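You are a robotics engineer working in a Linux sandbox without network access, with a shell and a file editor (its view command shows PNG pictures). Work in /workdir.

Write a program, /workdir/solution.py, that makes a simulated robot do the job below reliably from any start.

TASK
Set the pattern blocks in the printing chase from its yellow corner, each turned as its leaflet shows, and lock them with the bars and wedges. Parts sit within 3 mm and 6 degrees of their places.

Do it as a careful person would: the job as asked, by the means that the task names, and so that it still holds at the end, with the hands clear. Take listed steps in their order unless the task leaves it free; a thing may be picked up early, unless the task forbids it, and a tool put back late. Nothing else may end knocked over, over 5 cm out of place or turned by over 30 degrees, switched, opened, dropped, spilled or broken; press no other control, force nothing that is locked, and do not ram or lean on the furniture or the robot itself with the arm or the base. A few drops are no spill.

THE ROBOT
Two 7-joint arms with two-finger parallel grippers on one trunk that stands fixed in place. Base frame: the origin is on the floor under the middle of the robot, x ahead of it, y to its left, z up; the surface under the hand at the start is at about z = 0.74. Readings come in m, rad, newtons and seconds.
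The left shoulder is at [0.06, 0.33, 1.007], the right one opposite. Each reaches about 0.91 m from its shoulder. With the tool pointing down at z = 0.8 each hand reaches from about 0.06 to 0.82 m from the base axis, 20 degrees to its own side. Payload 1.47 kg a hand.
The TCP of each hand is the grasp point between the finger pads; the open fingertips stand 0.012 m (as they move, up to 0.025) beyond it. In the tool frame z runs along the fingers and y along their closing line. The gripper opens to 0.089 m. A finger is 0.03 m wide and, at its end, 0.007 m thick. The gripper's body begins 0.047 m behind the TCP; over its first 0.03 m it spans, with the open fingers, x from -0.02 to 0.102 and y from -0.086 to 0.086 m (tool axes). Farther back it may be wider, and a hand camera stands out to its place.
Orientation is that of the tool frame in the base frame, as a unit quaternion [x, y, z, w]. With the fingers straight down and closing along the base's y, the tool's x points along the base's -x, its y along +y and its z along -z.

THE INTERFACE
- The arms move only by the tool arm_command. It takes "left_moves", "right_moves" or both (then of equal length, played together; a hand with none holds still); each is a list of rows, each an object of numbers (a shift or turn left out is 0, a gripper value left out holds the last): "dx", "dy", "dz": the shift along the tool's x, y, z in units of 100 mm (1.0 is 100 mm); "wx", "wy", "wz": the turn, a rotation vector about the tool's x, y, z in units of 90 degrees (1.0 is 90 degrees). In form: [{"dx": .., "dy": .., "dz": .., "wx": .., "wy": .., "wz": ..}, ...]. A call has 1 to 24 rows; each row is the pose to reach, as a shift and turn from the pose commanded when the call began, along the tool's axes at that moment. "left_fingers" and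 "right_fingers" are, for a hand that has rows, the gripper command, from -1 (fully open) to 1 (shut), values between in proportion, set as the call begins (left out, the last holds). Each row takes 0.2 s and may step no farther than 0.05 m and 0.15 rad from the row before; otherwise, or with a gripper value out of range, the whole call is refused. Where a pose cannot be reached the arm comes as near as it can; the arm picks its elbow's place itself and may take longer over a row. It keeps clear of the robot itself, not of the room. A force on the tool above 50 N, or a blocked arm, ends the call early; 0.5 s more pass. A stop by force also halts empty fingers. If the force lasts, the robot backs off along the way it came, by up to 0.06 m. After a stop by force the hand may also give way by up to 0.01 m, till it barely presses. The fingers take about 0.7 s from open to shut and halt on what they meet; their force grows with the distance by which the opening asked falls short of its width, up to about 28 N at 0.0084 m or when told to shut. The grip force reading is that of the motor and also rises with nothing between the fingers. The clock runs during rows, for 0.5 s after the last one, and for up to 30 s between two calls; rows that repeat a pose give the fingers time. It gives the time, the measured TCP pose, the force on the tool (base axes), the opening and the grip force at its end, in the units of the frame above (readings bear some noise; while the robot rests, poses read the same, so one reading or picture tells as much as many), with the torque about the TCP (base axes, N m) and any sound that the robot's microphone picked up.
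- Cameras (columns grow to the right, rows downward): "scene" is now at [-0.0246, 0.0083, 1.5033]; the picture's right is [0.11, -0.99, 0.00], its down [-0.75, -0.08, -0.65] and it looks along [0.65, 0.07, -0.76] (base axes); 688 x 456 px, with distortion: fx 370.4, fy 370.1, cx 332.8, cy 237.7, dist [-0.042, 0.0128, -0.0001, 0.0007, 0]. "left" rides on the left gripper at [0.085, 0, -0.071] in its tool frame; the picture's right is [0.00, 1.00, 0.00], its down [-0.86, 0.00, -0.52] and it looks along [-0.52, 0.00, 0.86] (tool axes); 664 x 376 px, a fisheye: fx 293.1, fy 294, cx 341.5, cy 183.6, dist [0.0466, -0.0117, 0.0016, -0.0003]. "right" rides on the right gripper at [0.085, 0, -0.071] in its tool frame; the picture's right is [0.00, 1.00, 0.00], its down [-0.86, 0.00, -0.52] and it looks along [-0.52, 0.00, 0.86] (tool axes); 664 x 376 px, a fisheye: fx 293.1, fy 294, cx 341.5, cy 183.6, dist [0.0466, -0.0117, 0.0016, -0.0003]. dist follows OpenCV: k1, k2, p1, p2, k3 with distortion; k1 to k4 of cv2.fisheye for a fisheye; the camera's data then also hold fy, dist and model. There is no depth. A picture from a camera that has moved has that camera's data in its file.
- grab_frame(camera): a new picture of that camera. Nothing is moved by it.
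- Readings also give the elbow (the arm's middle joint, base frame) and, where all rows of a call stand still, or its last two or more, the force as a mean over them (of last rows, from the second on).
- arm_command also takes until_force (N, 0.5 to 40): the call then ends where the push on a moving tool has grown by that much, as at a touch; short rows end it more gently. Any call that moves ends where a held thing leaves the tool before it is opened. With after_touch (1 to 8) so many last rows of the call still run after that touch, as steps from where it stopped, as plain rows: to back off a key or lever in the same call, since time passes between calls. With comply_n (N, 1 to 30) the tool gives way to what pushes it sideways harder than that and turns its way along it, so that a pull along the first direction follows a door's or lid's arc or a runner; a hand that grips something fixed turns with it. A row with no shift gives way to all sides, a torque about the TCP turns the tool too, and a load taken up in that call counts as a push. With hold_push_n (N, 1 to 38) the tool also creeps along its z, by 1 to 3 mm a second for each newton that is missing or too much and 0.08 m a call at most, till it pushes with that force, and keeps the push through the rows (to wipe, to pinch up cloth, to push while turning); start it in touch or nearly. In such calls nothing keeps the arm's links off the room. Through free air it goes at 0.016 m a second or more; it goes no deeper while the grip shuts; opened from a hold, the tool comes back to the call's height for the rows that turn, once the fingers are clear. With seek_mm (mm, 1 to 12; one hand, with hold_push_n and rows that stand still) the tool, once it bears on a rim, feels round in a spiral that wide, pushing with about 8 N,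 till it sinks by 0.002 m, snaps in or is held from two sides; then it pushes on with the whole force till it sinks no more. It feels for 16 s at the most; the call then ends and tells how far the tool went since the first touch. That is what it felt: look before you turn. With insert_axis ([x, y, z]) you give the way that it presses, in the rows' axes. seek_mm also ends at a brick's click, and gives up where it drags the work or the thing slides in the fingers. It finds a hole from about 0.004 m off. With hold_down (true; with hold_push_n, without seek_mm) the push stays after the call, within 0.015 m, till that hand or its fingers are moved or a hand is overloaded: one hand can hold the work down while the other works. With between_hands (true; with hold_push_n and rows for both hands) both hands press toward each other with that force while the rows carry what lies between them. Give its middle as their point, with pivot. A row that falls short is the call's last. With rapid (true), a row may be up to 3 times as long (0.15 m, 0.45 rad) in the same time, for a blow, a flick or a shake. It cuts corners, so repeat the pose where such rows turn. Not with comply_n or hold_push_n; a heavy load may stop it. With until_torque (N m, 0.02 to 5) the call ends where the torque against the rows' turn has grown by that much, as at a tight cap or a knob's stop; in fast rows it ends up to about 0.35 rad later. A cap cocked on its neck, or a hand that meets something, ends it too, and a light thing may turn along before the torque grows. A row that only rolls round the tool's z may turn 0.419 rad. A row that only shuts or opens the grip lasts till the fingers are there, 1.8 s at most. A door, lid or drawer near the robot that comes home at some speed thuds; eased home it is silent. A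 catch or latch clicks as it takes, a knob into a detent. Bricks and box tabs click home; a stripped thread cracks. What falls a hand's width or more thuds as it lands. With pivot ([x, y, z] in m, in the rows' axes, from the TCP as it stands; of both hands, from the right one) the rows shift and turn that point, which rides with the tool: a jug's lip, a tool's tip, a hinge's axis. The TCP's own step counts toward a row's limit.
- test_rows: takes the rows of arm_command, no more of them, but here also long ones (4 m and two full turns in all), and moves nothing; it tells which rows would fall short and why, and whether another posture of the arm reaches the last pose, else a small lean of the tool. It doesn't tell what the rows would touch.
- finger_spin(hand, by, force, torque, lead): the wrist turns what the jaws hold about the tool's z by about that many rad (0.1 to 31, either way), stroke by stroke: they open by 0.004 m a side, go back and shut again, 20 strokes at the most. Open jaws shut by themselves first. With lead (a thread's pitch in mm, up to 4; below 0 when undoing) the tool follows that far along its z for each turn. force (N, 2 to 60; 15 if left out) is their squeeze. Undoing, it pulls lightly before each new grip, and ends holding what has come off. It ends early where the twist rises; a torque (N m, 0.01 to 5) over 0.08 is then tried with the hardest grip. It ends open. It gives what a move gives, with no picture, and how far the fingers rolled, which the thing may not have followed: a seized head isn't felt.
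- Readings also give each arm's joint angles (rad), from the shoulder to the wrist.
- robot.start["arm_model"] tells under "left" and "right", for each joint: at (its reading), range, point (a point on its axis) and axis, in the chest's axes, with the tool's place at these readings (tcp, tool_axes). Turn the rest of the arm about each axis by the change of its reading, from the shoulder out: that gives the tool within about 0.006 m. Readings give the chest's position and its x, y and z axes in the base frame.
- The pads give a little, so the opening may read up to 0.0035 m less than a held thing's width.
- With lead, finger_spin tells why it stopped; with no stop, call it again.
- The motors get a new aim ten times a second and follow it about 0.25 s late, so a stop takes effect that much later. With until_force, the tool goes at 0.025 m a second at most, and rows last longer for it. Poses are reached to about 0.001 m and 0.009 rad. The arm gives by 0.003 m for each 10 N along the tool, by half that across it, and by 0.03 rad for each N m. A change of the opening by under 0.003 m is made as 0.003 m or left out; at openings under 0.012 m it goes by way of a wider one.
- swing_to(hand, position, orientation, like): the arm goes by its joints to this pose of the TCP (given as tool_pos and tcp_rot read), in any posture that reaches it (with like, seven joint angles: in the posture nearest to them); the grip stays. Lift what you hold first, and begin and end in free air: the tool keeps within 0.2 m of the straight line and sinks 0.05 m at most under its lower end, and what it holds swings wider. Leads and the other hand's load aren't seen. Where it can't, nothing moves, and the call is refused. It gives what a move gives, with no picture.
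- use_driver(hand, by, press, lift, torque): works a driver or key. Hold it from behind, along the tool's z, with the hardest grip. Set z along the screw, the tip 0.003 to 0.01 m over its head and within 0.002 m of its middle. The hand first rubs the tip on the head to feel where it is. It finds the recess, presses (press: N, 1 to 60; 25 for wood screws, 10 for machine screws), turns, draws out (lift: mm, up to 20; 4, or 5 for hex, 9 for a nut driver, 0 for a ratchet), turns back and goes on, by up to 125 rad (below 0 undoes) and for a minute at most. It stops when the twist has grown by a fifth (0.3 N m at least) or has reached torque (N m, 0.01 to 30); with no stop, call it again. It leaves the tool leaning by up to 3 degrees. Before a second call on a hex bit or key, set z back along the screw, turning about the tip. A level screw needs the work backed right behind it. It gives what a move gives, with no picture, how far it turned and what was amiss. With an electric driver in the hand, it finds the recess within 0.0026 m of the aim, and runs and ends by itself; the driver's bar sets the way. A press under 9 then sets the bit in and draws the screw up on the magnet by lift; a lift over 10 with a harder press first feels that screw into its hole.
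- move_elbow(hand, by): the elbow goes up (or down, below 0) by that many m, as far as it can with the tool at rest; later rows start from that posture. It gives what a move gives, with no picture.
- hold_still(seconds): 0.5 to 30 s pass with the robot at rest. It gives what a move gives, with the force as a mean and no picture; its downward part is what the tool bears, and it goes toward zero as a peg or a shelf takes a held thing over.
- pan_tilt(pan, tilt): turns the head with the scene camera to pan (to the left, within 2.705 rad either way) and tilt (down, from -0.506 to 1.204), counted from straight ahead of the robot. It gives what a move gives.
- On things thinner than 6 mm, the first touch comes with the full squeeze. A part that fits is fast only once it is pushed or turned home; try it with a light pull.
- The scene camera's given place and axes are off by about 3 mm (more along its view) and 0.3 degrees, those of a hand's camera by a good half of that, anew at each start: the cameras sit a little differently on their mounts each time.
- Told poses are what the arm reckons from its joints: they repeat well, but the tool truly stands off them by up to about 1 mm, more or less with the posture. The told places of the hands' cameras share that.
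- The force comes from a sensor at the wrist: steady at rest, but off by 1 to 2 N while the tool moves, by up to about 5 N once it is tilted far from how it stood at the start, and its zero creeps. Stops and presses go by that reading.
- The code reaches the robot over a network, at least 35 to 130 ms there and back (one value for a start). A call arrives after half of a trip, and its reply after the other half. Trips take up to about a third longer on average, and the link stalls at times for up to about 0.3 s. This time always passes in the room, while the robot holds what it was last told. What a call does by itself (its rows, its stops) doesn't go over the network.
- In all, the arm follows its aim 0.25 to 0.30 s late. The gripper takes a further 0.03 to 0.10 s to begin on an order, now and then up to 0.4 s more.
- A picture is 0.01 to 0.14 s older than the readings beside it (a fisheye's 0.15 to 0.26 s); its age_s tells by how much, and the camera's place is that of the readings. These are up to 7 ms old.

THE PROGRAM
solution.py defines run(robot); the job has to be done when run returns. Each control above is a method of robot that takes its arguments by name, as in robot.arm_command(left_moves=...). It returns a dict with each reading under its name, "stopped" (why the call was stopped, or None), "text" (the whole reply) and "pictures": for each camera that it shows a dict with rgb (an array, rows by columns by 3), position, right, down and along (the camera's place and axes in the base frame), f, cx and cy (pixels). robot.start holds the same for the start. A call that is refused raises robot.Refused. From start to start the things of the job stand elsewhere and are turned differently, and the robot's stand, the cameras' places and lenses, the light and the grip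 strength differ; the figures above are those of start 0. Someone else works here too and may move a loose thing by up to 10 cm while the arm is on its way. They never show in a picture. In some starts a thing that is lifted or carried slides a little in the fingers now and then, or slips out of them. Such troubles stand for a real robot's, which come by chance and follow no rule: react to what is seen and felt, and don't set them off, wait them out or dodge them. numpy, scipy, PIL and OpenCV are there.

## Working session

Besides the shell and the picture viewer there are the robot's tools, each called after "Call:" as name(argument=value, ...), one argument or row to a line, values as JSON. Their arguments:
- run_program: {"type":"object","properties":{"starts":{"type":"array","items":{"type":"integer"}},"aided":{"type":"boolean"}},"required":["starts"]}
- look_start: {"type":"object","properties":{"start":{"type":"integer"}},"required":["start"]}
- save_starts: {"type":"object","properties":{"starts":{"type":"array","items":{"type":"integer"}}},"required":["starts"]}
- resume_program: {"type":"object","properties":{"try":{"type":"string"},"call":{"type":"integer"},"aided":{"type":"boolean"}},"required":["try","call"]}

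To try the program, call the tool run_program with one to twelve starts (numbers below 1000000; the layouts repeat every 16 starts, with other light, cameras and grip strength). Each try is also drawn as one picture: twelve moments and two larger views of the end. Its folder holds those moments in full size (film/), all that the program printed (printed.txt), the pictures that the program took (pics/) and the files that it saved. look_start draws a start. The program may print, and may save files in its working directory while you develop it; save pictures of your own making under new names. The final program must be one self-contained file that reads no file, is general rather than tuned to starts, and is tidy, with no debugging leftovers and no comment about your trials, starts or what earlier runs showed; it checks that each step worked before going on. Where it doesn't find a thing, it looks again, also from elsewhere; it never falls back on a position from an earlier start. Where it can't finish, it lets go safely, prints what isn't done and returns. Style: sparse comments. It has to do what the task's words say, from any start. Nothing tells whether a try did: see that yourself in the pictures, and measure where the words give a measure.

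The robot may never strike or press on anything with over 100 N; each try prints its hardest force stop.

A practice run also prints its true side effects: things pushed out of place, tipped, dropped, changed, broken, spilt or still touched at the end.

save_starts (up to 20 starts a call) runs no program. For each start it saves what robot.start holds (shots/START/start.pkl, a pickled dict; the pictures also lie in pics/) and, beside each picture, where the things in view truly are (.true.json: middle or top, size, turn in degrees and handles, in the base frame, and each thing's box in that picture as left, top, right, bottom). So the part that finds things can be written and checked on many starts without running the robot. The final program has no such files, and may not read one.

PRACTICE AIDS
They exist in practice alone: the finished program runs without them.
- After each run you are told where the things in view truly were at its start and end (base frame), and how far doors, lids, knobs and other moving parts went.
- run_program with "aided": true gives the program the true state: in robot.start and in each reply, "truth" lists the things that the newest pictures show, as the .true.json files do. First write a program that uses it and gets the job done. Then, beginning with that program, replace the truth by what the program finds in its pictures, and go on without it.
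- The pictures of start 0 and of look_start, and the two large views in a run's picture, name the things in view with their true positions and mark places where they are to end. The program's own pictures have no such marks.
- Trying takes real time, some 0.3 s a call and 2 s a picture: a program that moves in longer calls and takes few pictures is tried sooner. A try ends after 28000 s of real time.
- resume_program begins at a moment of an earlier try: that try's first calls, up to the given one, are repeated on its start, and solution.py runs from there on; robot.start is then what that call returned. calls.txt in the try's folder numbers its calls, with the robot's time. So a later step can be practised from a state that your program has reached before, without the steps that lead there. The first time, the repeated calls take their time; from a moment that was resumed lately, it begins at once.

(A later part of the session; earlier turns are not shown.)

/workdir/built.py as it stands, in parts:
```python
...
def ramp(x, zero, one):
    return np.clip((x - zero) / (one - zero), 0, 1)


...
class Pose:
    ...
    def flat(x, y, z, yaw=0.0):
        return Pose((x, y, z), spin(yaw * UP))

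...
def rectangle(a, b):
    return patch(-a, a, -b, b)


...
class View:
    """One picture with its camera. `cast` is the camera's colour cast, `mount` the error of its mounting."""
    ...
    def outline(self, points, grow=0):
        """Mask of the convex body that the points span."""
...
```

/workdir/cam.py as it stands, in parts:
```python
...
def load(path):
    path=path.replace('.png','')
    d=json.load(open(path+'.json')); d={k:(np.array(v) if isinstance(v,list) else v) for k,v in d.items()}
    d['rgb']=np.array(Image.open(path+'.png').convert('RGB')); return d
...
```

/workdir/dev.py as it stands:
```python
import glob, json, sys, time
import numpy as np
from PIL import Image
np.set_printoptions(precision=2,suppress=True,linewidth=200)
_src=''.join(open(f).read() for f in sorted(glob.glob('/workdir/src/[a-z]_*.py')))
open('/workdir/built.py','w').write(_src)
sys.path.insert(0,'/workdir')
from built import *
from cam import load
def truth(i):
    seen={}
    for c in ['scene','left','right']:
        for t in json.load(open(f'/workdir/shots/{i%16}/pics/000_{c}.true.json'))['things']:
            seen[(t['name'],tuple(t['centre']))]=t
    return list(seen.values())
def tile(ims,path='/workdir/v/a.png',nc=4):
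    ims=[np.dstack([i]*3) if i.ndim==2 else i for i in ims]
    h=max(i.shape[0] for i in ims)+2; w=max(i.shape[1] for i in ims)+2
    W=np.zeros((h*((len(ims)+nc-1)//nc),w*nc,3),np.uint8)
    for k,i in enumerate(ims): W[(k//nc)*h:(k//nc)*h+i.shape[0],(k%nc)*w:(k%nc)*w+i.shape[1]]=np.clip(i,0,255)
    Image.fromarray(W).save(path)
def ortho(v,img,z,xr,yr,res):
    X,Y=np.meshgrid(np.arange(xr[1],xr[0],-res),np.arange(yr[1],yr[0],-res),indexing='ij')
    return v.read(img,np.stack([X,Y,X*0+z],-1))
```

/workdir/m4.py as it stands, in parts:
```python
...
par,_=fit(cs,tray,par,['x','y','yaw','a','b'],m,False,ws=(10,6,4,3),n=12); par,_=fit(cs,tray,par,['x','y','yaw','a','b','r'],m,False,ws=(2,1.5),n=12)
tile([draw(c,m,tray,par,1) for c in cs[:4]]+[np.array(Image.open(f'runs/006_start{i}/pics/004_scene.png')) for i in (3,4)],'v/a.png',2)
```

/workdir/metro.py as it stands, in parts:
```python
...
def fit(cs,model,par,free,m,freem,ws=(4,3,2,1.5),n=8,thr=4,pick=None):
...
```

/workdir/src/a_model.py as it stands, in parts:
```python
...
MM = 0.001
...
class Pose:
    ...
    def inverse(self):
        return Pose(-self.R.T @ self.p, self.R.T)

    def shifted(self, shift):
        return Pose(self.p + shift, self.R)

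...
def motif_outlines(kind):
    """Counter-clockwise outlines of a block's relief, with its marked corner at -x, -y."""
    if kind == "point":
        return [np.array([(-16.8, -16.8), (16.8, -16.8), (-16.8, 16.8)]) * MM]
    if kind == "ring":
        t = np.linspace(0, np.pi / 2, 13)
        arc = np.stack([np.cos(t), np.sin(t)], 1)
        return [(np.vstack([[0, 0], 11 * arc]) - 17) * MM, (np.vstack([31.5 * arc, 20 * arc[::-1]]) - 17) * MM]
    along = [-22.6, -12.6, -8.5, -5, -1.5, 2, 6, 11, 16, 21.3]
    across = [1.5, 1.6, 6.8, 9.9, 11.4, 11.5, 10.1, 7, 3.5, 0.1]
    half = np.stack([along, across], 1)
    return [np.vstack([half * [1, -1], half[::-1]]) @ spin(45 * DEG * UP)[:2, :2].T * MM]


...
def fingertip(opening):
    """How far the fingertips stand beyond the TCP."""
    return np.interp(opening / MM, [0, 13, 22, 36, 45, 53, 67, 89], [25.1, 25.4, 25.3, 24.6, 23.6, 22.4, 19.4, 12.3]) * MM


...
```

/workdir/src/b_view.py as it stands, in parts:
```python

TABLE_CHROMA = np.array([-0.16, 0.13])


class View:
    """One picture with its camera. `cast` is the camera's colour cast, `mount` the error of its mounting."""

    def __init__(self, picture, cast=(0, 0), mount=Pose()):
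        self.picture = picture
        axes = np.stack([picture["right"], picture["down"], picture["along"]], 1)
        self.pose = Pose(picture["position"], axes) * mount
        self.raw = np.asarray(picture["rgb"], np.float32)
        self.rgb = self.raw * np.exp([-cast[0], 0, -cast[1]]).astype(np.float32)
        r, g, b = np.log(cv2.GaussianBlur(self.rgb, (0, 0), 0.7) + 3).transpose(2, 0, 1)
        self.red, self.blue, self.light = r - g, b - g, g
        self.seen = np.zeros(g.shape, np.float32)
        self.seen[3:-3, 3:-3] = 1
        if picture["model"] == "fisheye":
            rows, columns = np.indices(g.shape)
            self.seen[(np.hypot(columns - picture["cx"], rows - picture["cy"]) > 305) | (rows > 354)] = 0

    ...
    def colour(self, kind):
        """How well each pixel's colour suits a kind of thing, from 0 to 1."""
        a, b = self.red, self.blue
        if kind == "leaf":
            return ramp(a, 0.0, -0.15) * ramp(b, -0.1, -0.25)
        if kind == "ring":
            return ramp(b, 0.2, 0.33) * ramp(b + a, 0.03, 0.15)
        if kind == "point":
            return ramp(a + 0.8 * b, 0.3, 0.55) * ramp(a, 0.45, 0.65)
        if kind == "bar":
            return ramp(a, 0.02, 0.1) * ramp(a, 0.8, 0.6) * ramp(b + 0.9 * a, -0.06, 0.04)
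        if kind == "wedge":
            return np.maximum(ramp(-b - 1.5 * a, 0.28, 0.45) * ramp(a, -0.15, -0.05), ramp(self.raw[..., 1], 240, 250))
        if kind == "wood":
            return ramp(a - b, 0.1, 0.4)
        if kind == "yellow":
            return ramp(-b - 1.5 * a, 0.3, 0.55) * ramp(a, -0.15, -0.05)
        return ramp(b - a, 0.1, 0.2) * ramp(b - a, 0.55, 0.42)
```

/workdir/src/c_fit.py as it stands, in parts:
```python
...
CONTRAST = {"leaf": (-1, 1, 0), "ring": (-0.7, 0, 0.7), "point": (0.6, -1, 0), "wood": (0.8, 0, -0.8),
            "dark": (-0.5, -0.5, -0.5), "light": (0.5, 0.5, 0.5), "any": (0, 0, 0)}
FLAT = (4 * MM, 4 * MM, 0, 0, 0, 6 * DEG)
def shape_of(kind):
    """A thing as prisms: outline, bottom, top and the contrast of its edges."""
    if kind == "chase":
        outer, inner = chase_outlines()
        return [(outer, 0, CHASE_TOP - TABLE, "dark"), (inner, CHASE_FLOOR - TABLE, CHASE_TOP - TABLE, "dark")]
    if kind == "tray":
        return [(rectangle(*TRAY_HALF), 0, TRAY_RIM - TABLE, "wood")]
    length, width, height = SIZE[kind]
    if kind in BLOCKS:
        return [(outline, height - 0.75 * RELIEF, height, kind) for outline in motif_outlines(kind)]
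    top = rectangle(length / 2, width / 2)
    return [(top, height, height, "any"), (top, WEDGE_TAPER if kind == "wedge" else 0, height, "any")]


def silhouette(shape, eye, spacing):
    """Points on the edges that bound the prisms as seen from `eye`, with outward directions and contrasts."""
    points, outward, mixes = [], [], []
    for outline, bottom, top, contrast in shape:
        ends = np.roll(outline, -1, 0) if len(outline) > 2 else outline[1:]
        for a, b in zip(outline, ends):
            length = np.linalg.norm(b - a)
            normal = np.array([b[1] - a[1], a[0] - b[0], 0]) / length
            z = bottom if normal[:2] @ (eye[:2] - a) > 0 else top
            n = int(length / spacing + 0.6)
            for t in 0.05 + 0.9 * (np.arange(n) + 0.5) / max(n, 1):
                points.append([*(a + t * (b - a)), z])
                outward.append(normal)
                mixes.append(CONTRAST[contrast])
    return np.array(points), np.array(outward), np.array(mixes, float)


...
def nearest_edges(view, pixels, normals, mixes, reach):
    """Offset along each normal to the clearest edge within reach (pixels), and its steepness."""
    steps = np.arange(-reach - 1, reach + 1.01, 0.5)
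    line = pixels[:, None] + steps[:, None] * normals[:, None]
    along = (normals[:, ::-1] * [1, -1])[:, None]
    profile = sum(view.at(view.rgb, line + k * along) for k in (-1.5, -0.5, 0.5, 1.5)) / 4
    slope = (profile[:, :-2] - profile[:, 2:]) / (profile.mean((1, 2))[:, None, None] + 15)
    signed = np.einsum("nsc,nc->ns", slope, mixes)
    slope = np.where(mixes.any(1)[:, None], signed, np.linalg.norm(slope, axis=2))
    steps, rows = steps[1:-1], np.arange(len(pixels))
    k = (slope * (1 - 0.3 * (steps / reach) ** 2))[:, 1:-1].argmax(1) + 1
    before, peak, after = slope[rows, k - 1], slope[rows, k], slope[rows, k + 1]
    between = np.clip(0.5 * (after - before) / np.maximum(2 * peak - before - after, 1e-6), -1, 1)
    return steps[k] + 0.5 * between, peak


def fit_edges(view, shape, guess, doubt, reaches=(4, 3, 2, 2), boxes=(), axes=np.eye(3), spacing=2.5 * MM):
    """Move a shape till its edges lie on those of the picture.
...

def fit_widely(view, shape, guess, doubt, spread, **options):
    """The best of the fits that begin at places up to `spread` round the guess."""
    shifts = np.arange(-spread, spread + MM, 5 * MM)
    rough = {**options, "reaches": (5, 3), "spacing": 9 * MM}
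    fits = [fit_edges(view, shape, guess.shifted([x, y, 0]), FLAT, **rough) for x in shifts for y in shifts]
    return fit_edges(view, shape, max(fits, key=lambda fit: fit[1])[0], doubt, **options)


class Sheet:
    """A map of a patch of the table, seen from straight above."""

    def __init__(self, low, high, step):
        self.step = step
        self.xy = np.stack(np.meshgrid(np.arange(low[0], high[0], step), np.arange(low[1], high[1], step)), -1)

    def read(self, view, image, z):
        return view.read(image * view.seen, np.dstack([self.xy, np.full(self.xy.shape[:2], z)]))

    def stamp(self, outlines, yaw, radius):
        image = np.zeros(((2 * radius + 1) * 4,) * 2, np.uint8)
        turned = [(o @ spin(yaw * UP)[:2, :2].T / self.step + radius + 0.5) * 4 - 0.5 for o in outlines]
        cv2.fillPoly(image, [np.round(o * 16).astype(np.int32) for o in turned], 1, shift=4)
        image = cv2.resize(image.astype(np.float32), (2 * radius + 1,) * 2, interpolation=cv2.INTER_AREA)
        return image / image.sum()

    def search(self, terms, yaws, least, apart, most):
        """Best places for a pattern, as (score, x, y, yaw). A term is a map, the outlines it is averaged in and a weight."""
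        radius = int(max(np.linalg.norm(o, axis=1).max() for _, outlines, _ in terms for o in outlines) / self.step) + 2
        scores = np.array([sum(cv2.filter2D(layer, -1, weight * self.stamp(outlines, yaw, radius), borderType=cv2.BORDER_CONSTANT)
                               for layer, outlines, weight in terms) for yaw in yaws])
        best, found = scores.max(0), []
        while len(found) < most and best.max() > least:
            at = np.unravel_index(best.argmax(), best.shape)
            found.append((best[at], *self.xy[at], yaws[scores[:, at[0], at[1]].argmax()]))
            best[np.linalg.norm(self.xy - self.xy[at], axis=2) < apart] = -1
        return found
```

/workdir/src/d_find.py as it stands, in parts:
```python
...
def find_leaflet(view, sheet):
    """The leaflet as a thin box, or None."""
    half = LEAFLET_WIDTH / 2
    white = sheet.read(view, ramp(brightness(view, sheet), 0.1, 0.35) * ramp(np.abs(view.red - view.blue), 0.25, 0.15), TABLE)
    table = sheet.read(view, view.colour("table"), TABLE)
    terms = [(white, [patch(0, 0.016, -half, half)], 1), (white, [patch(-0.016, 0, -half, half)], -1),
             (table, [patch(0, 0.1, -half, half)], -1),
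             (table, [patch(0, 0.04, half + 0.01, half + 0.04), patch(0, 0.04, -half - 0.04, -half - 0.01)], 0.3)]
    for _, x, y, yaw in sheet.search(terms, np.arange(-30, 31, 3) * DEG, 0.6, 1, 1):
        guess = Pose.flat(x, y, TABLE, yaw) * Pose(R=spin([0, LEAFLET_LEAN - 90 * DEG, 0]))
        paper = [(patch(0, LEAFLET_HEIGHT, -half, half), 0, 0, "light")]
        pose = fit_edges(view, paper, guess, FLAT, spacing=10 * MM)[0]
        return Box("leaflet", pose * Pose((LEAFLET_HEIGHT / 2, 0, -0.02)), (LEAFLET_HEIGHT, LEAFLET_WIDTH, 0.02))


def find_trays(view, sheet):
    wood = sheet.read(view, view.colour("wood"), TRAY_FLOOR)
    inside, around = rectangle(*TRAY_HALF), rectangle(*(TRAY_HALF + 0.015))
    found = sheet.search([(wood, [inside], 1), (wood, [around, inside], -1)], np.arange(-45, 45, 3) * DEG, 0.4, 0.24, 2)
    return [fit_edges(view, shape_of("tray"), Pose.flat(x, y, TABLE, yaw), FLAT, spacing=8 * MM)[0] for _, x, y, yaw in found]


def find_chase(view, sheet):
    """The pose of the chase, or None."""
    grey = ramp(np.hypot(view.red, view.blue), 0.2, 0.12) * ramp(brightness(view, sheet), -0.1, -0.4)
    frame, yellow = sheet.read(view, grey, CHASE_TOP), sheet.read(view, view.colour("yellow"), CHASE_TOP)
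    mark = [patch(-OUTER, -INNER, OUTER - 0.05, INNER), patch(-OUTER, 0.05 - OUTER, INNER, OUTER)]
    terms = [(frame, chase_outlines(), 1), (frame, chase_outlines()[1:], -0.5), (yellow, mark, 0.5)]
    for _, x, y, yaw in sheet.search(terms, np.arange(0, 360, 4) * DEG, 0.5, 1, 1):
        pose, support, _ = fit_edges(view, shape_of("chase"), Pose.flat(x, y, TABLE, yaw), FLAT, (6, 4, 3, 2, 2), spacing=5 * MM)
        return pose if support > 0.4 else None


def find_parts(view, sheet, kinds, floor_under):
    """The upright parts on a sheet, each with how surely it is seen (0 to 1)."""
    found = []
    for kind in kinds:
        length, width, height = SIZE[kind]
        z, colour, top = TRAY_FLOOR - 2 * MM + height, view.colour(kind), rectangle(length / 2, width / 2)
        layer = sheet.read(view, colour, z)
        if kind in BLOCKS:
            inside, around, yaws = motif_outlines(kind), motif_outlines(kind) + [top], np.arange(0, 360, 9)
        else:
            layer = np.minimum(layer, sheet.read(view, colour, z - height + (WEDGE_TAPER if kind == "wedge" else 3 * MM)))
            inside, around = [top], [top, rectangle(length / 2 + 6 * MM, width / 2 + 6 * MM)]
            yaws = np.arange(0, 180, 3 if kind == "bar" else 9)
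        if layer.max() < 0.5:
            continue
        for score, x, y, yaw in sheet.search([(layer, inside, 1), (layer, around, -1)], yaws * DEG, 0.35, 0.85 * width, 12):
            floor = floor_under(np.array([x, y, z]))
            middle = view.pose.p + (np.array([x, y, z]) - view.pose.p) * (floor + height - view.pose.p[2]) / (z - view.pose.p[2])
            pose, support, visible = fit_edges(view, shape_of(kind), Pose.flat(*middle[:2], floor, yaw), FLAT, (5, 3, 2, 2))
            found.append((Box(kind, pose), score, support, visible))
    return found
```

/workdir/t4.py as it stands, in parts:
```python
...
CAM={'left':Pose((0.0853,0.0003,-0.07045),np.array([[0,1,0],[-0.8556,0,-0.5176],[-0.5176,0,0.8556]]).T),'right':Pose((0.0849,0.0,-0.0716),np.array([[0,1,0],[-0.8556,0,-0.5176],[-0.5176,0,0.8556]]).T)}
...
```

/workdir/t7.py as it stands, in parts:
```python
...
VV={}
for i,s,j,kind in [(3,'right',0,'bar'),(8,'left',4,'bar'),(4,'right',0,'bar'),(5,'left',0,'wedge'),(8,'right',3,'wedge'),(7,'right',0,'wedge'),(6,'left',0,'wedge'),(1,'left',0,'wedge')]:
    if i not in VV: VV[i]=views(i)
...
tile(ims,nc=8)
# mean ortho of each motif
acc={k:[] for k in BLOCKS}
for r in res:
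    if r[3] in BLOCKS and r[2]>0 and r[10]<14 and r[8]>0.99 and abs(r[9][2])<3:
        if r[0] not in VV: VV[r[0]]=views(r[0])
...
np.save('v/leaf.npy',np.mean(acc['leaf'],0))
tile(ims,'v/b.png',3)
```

View /workdir/v/m.png

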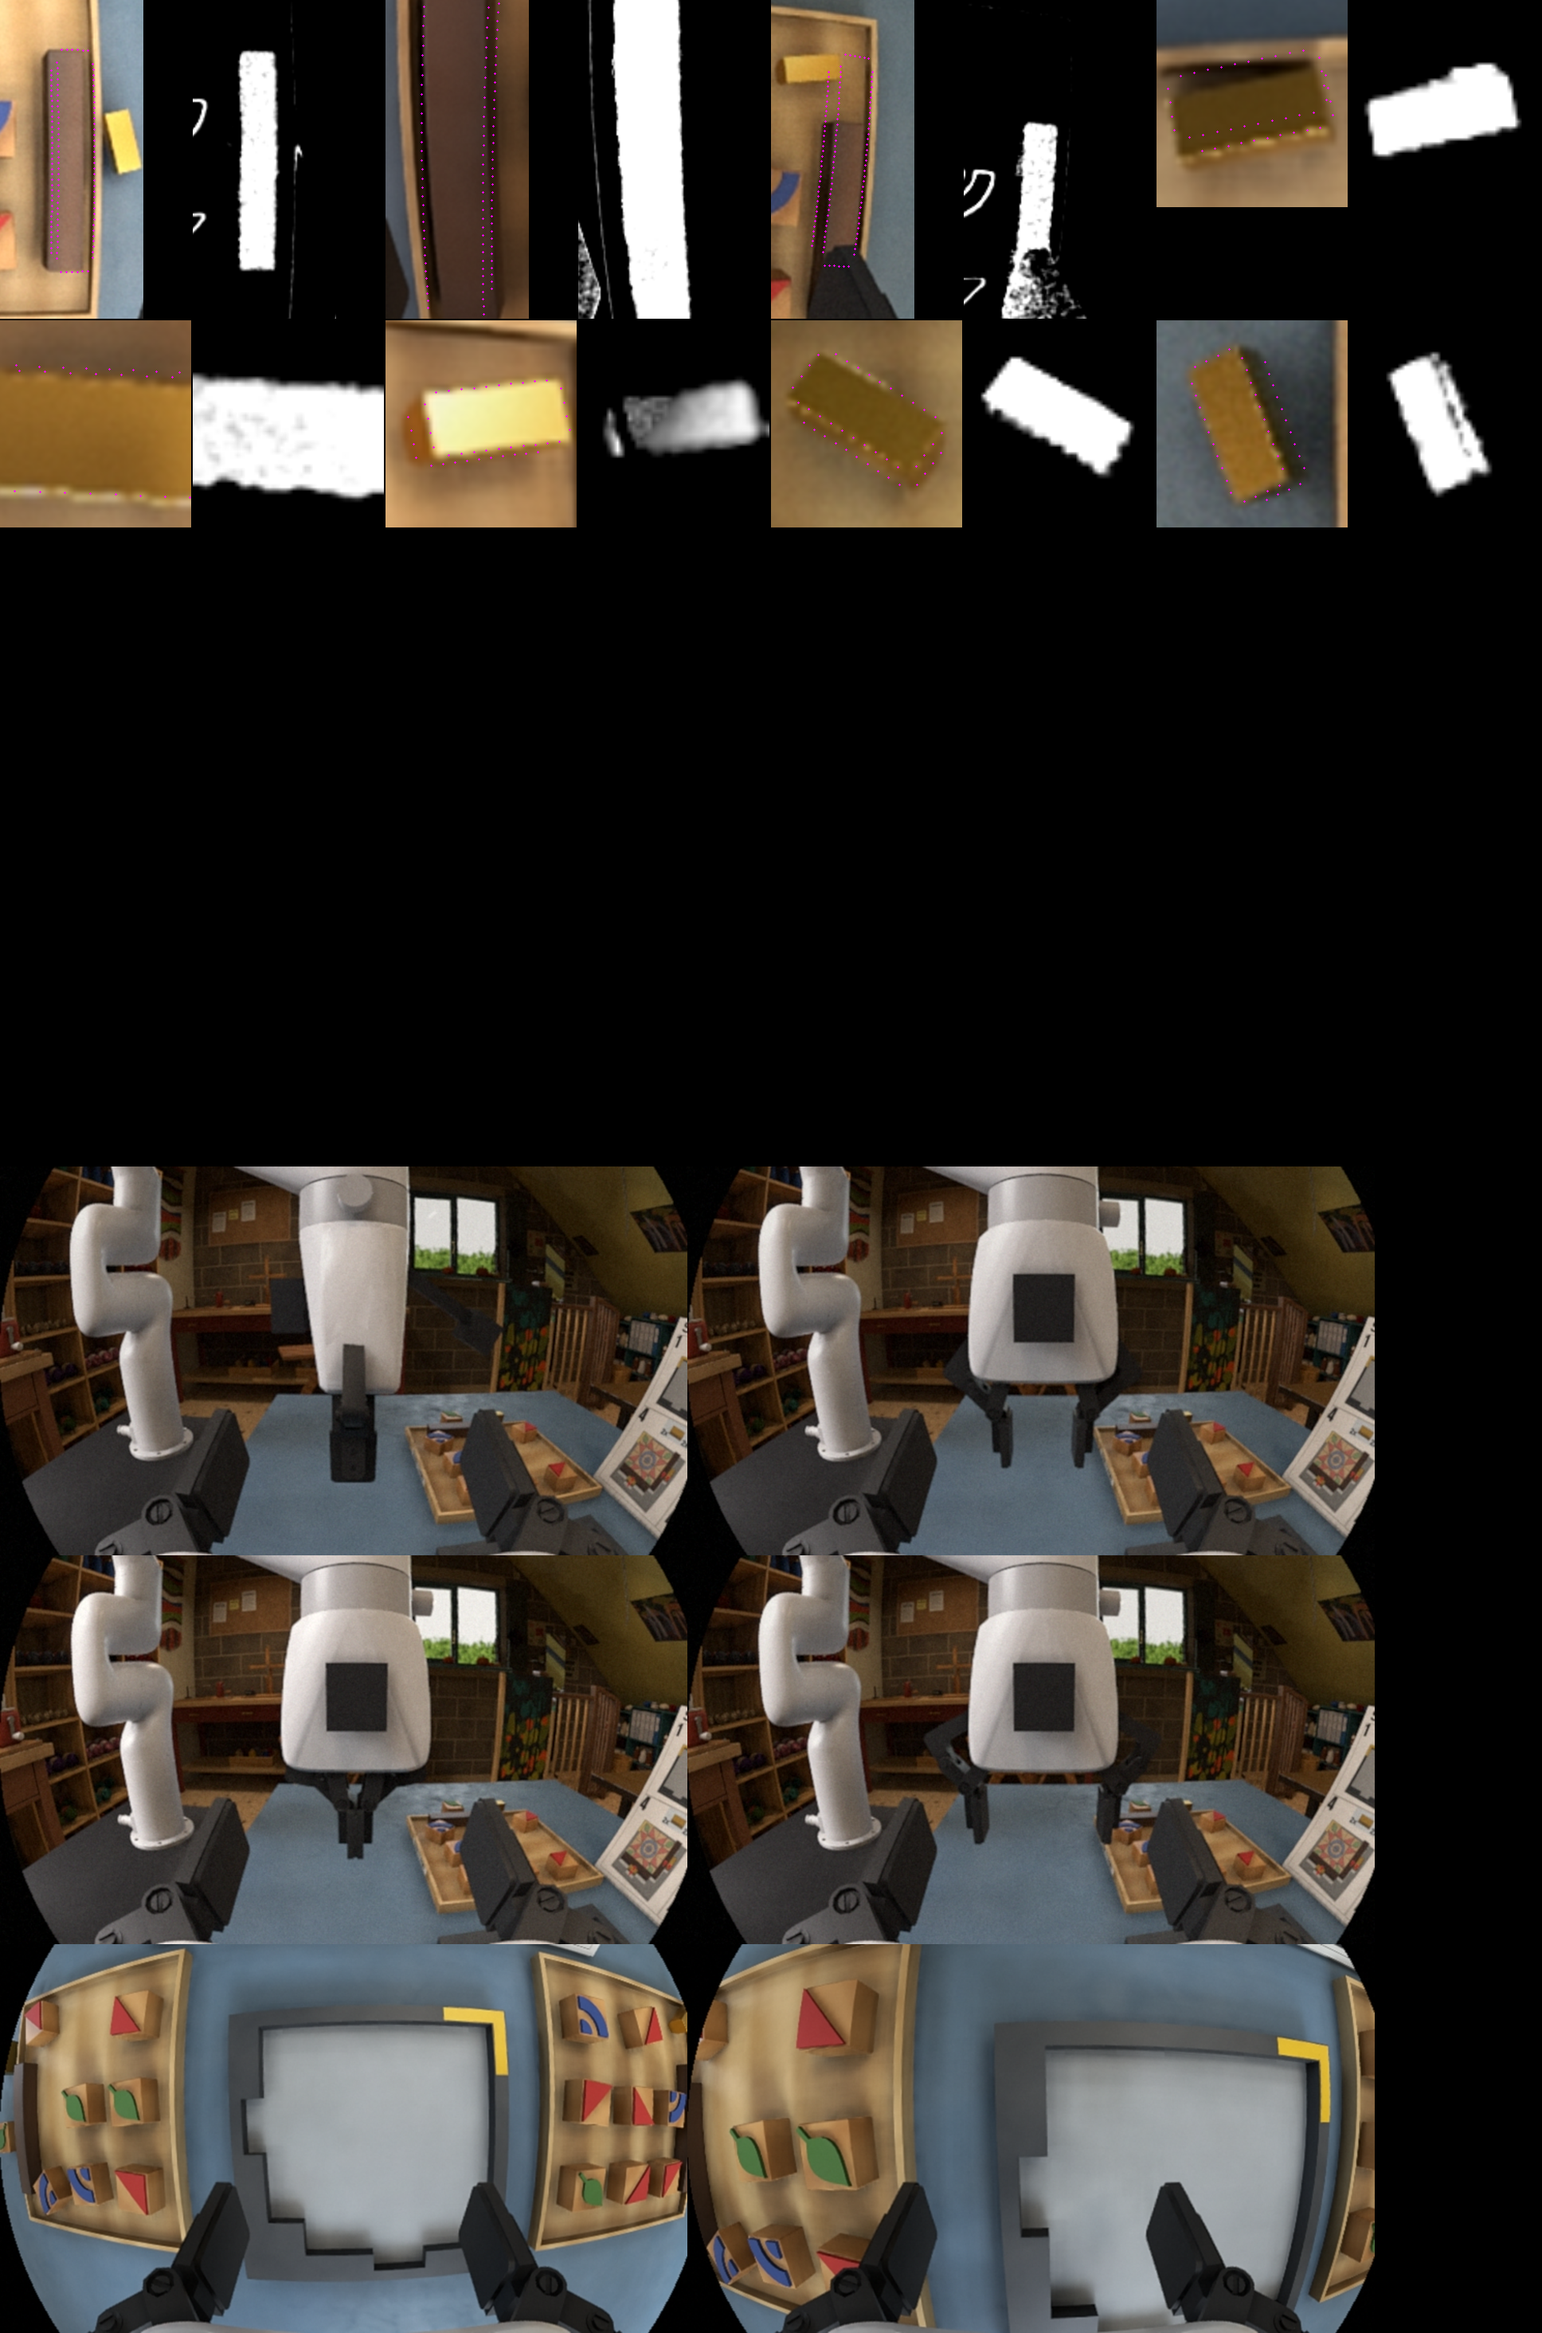

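```bash
cd /workdir && python3 - <<'EOF'
s=open('/workdir/src/b_view.py').read()
s=s.replace('''TABLE_CHROMA = np.array([-0.16, 0.13])
''','''TABLE_CHROMA = np.array([-0.16, 0.13])
# Mixes of red, green and blue in which a thing stands out from what lies round it.
MIXES = {"leaf": (-1, 1, 0), "ring": (-0.7, 0, 0.7), "point": (0.6, -1, 0), "wood": (0.8, 0, -0.8),
         "dark": (-0.5, -0.5, -0.5), "light": (0.5, 0.5, 0.5)}
''')
s=s.replace('''        self.seen = np.zeros(g.shape, np.float32)
''','''        self.contrasts = {}
        self.seen = np.zeros(g.shape, np.float32)
''')
s=s.replace('ramp(self.raw[..., 1], 240, 250)','ramp(self.raw[..., 1], 224, 238)')
s+='''
    def contrast(self, name):
        """An image that is high on a thing and falls at its edge."""
        if name not in self.contrasts:
            if name in MIXES:
                image = self.rgb @ np.float32(MIXES[name]) / (np.median(self.rgb[::8, ::8]) + 15)
            else:
                image = 0.5 * cv2.GaussianBlur(self.colour(name), (0, 0), 0.8)
            self.contrasts[name] = image.astype(np.float32)
        return self.contrasts[name]
'''
open('/workdir/src/b_view.py','w').write(s)
s=open('/workdir/src/c_fit.py').read()
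a=s.index('# Mixes'); b=s.index('FLAT =')
s=s[:a]+s[b:]
s=s.replace('''    top = rectangle(length / 2, width / 2)
    return [(top, height, height, "any"), (top, WEDGE_TAPER if kind == "wedge" else 0, height, "any")]
''','''    return [(rectangle(length / 2, width / 2), WEDGE_TAPER if kind == "wedge" else 0, height, kind)]
''')
s=s.replace('mixes.append(CONTRAST[contrast])','contrasts.append(contrast)').replace('np.array(mixes, float)','np.array(contrasts)')
a=s.index('    profile = sum('); b=s.index('    steps, rows = ')
s=s[:a]+'''    profile = np.zeros(line.shape[:2])
    for name in set(contrasts):
        these = contrasts == name
        profile[these] = np.mean([view.at(view.contrast(name), (line + k * along)[these]) for k in (-1.5, -0.5, 0.5, 1.5)], 0)
    slope = profile[:, :-2] - profile[:, 2:]
'''+s[b:]
s=s.replace('mixes','contrasts')
a=s.index('    def search(')
s=s[:a]+'''    def search(self, terms, yaws, least, apart, most):
        """Best places for a pattern, as (score, pose), no two closer than `apart` along and across it.

        A term is a map, the outlines within which it is averaged, and a weight."""
        radius = int(max(np.linalg.norm(o, axis=1).max() for _, outlines, _ in terms for o in outlines) / self.step) + 2
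        scores = np.array([sum(cv2.filter2D(layer, -1, weight * self.stamp(outlines, yaw, radius), borderType=cv2.BORDER_CONSTANT)
                               for layer, outlines, weight in terms) for yaw in yaws])
        best, found = scores.max(0), []
        while len(found) < most and best.max() > least:
            at = np.unravel_index(best.argmax(), best.shape)
            pose = Pose.flat(*self.xy[at], TABLE, yaws[scores[:, at[0], at[1]].argmax()])
            found.append((best[at], pose))
            best[(np.abs((self.xy - self.xy[at]) @ pose.R[:2, :2]) < apart).all(2)] = -1
        return found
'''
open('/workdir/src/c_fit.py','w').write(s)
s=open('/workdir/src/d_find.py').read()
s=s.replace('for _, x, y, yaw in sheet.search(terms, np.arange(-30','for _, foot in sheet.search(terms, np.arange(-30').replace('guess = Pose.flat(x, y, TABLE, yaw) * Pose','guess = foot * Pose')
s=s.replace('Pose.flat(x, y, TABLE, yaw), FLAT, spacing=8 * MM)[0] for _, x, y, yaw in found]','guess, FLAT, spacing=8 * MM)[0] for _, guess in found]')
s=s.replace('for _, x, y, yaw in sheet.search(terms, np.arange(0, 360, 4)','for _, guess in sheet.search(terms, np.arange(0, 360, 4)').replace('shape_of("chase"), Pose.flat(x, y, TABLE, yaw), FLAT','shape_of("chase"), guess, FLAT')
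a=s.index('        for score, x, y, yaw in sheet.search([(layer')
s=s[:a]+'''        for score, guess in sheet.search([(layer, inside, 1), (layer, around, -1)], yaws * DEG, 0.35, 0.85 * SIZE[kind][:2], 12):
            floor, eye = floor_under(guess.p), view.pose.p
            middle = eye + ([*guess.p[:2], z] - eye) * (floor + height - eye[2]) / (z - eye[2])
            pose, support, visible = fit_edges(view, shape_of(kind), Pose([*middle[:2], floor], guess.R), FLAT, (5, 3, 2, 2), boxes)
            found.append((Box(kind, pose), score, support, visible))
    return found
'''
s=s.replace('def find_parts(view, sheet, kinds, floor_under):','def find_parts(view, sheet, kinds, floor_under, boxes=()):')
open('/workdir/src/d_find.py','w').write(s)
s=open('/workdir/t7.py').read()
a=s.index('for i,s,j,kind in'); b=s.index('# mean ortho')
s=s[:a]+s[b:]
s=s.replace('r[10]<14',"r[10]<(27 if r[3]=='leaf' else 16)").replace("'v/b.png'","'v/a.png'")
open('/workdir/t7.py','w').write(s)
EOF
python3 t7.py
```

```text
leaf 6
point 19
ring 10
```

View /workdir/v/a.png

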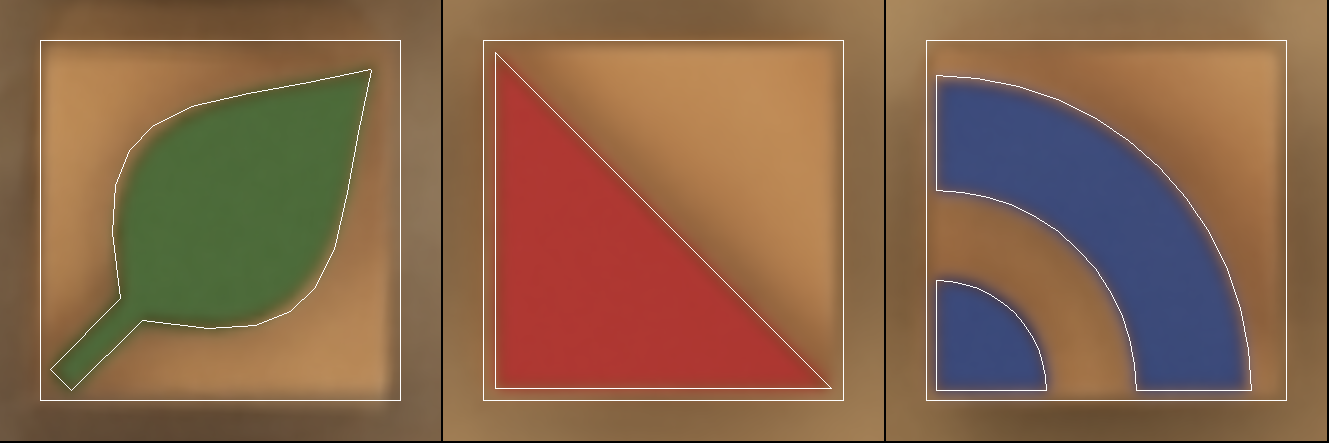

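```bash
cd /workdir && python3 - <<'EOF'
from dev import *
im=np.load('v/leaf.npy'); c=(im[...,1]-im[...,0]).astype(np.float32)
for al in [-23,-22,-21,-18,-15,-14,-13,-12,-11,-10,-8,-6,-4,-2,0,2,4,6,8,10,13,16,18,19,20,21]:
    t=np.arange(-14,14,0.05); x=(al-t)/np.sqrt(2); y=(al+t)/np.sqrt(2)
    p=cv2.remap(c,((x+22)*10).astype(np.float32)[None],((22-y)*10).astype(np.float32)[None],cv2.INTER_LINEAR,borderMode=cv2.BORDER_REPLICATE)[0]
    k=np.where(p>-8)[0]
    print(al,(t[k[0]].round(1),t[k[-1]].round(1)) if len(k) else None,end=' | ')
EOF
```

```text
-23 None | -22 (np.float64(-1.5), np.float64(1.3)) | -21 (np.float64(-1.6), np.float64(1.6)) | -18 (np.float64(-1.6), np.float64(1.7)) | -15 (np.float64(-1.7), np.float64(1.7)) | -14 (np.float64(-1.7), np.float64(1.7)) | -13 (np.float64(-2.0), np.float64(1.9)) | -12 (np.float64(-2.7), np.float64(2.5)) | -11 (np.float64(-3.9), np.float64(3.5)) | -10 (np.float64(-5.0), np.float64(4.5)) | -8 (np.float64(-7.1), np.float64(6.7)) | -6 (np.float64(-8.6), np.float64(8.2)) | -4 (np.float64(-9.7), np.float64(9.3)) | -2 (np.float64(-10.3), np.float64(10.1)) | 0 (np.float64(-10.6), np.float64(10.4)) | 2 (np.float64(-10.5), np.float64(10.4)) | 4 (np.float64(-10.2), np.float64(10.1)) | 6 (np.float64(-9.5), np.float64(9.5)) | 8 (np.float64(-8.6), np.float64(8.7)) | 10 (np.float64(-7.6), np.float64(7.6)) | 13 (np.float64(-5.7), np.float64(5.8)) | 16 (np.float64(-3.6), np.float64(3.7)) | 18 (np.float64(-2.3), np.float64(2.3)) | 19 (np.float64(-1.6), np.float64(1.6)) | 20 (np.float64(-1.0), np.float64(0.9)) | 21 None | 
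```

```bash
cd /workdir && python3 - <<'EOF'
s=open('/workdir/src/a_model.py').read()
s=s.replace('''    along = [-22.6, -12.6, -8.5, -5, -1.5, 2, 6, 11, 16, 21.3]
    across = [1.5, 1.6, 6.8, 9.9, 11.4, 11.5, 10.1, 7, 3.5, 0.1]''','''    along = [-22.5, -13, -8, -4, 0, 4, 8, 13, 21.3]
    across = [1.6, 1.6, 6.9, 9.6, 10.6, 10.2, 8.7, 5.8, 0.1]''')
s+='''

def finger_bodies(opening):
    """Corner points of the convex pieces that hide things from a hand's camera, in the tool frame."""
    half, tip = opening / 2 / MM, fingertip(opening) / MM
    pad = [(x, half + y, tip - z) for x in (-15, 15) for y, z in ((0, 0), (7.5, 0), (0, 42), (12, 42))]
    link = [(x, y, z) for x in (-13, 13) for y, z in ((half, tip - 42), (half + 20, tip - 36), (half + 42, -50), (half, -50))]
    return [np.array(points) * MM * [1, side, 1] for points in (pad, link) for side in (1, -1)]
'''
open('/workdir/src/a_model.py','w').write(s)
s=open('/workdir/src/c_fit.py').read()
a=s.index('def fit_widely'); b=s.index('class Sheet')
s=s[:a]+'''def fit_best(view, shape, guesses, doubt, **options):
    """The best of the fits that begin at several guesses."""
    rough = {**options, "reaches": (5, 3, 2), "spacing": 2 * options.get("spacing", 2.5 * MM)}
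    fits = [fit_edges(view, shape, guess, doubt, **rough) for guess in guesses]
    return fit_edges(view, shape, max(fits, key=lambda fit: fit[1] * fit[2])[0], doubt, **options)


def round_about(pose, spread):
    shifts = np.arange(-spread, spread + MM, 5 * MM)
    return [pose.shifted([x, y, 0]) for x in shifts for y in shifts]


'''+s[b:]
open('/workdir/src/c_fit.py','w').write(s)
EOF
cat ex3.py | head -50; grep -n "shot" -B1 runs/005_start0/printed.txt | grep -v "^--" | grep -v shot | cut -c1-130
cat > t8.py <<'EOF'
from t4 import *
ims=[]
for f,w in [('004_start0/pics/062_left',0.0888),('004_start0/pics/077_left',0.045),('005_start0/pics/052_left',0.036),('005_start0/pics/091_left',0.017),('004_start0/pics/097_left',0.0),('005_start0/pics/060_left',0.036)]:
    v=View(load('runs/'+f)); T=v.pose*CAM['left'].inverse(); m=np.zeros(v.seen.shape,bool)
    for b in finger_bodies(w): m|=v.outline(T(b),2)
    im=(255*(v.raw/255)**0.6).astype(np.uint8); e=m^(cv2.erode(m.astype(np.uint8),np.ones((3,3)))>0); im[e]=(255,0,255); ims.append(im[100:,60:620])
tile(ims,nc=3)
EOF
python3 t8.py
```

```text
def g(w): return float(np.clip(1-2*w/0.0888,-1,1))
def run(robot):
    t0=time.time()
    L=Arm(robot,'left'); Rr=Arm(robot,'right')
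    Rr.swing([0.48,-0.35,1.0],tool_rot(),[0,0.1,0,1.8,0,1.3,0])
    L.swing([0.48,0.35,1.0],tool_rot(),[0,0.1,0,1.8,0,1.3,0])
    def touch(x,y,z,tag,yaw=0):
        L.move([x,y,0.82],tool_rot(yaw),fingers=g(0.013)); L.move([x,y,z+0.032])
        L.move([x,y,z+0.018],step=0.001,until_force=2.5); print('TOUCH',tag,L.mp[2]-0.0254); L.move([x,y,0.82])
    touch(0.48,0.25,0.74,'table'); touch(0.60,0.02,0.748,'floor'); touch(0.535,0.082,0.76,'wall'); touch(0.66,0.335,0.746,'trayfloor'); touch(0.64,0.157,0.757,'rim'); touch(0.578,0.2,0.774,'motif'); touch(0.63,0.384,0.768,'bar')
    # bar width
    L.move([0.6307,0.384,0.82],tool_rot(0),fingers=g(0.04),hold=2); L.move([0.6307,0.384,0.785],until_force=5); L.move(L.p,fingers=1,hold=5); L.shot(); L.move(L.p,fingers=g(0.04),hold=3); L.move([0.6307,0.384,0.83])
    L.move([0.578,0.2,0.83],tool_rot(np.radians(-4)),fingers=g(0.05),hold=2); L.move([0.578,0.2,0.785],until_force=5); L.move(L.p,fingers=1,hold=5); L.shot(); L.move(L.p,fingers=g(0.04),hold=3); L.shot(); L.move([0.578,0.2,0.83])
    # wedge
    R=tool_rot(0.094,0.2); top=np.array([0.7171,0.4375,0.7555]); p=top-R[:,2]*0.025
    L.move(p+[0,0,0.05],R,fingers=g(0.03),hold=2); L.move(p,until_force=5); L.move(L.p,fingers=1,hold=5); L.move(p+[0,0,0.06]); L.shot()
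    L.move([0.42,0.1,0.90],tool_rot(0,0))
    Rr.move([0.45,-0.15,0.95],tool_rot(np.pi/2,0.9)); Rr.move([0.42,-0.02,0.87],tool_rot(np.pi/2,1.2)); Rr.shot()
    L.move([0.42,0.1,0.95],tool_rot(0,0)); Rr.move([0.42,0.04,0.86],tool_rot(np.pi/2,1.75)); Rr.shot()
    L.move([0.42,0.1,0.95],tool_rot(np.pi/2,0)); Rr.shot()
    Rr.move([0.42,-0.1,0.9],tool_rot(np.pi/2,1.5)); Rr.move([0.45,-0.3,0.95],tool_rot(0,0))
    L.move([0.42,0.25,0.85],tool_rot(0,0.2)); L.move([0.42,0.25,0.785]); L.move([0.42,0.25,0.77],step=0.001,until_force=3); L.move(L.p,fingers=g(0.05),hold=3); L.move([0.42,0.25,0.85]); L.shot()
    touch(0.425,0.25,0.764,'wedge')
    L.move([0.425,0.25,0.82],tool_rot(np.pi/2),fingers=g(0.06),hold=2); L.move([0.425,0.25,0.778],until_force=5); L.move(L.p,fingers=1,hold=5); L.shot(); L.move(L.p,fingers=g(0.06),hold=3); L.move([0.425,0.25,0.83])
    # push chase
    L.move([0.62,0.0,0.83],tool_rot(0),fingers=1); L.move([0.62,-0.07,0.83]); L.move([0.62,-0.07,0.777]); L.move([0.62,-0.09,0.777],step=0.001,until_force=3)
    for k in range(5): L.move(L.p+[0,-0.0007,0],hold=2)
    L.move(L.p+[0,0.01,0]); L.move(L.p+[0,0,0.06]); print(time.time()-t0)
40- left t 57.0 [0.6304 0.385  0.785 ] err [-0.3  1.   0. ] [ 0.46 -0.34  0.11] F [0.1, 0.0, 0.5] open 0.0241 28.2  []
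46- left t 66.0 [0.5771 0.201  0.7843] err [-0.9  1.  -0.7] [ 0.34 -0.24 -0.13] F [0.0, 0.1, 0.0] open 0.0361 28.2  []
48- left t 67.6 [0.5771 0.201  0.7844] err [-0.9  1.  -0.6] [ 0.34 -0.24 -0.13] F [0.1, 0.0, 0.0] open 0.04 0.1  []
54- left t 76.6 [0.7112 0.4382 0.84  ] err [-1.   1.2 -0. ] [ 0.27 -0.02 -0.06] F [-0.2, 0.3, -1.6] open 0.0171 27.4  []
58- right t 84.2 [ 0.4208 -0.0203  0.87  ] err [ 0.8 -0.3  0. ] [-0.25 -0.    0.29] F [0.0, 0.2, 0.2] open 0.0888 0.1  []
61- right t 87.5 [0.4205 0.0394 0.8607] err [ 0.5 -0.6  0.7] [-0.12  0.07 -0.17] F [-0.5, 0.6, 0.6] open 0.0888 0.1  []
63- left t 90.5 [0.4182 0.1007 0.9479] err [-1.8  0.7 -2.1] [ 0.24 -0.24 -0.16] F [0.0, 0.2, -0.8] open 0.0171 28.0  []
71- left t 103.8 [0.4196 0.2505 0.8501] err [-0.4  0.5  0.1] [ 0.   -0.11 -0.  ] F [0.1, 0.4, 0.3] open 0.0504 0.2  []
80- left t 116.8 [0.4247 0.2498 0.7782] err [-0.3 -0.2  0.2] [ 0.16 -0.    0.16] F [0.0, 0.2, 0.3] open 0.04 27.8  []
```

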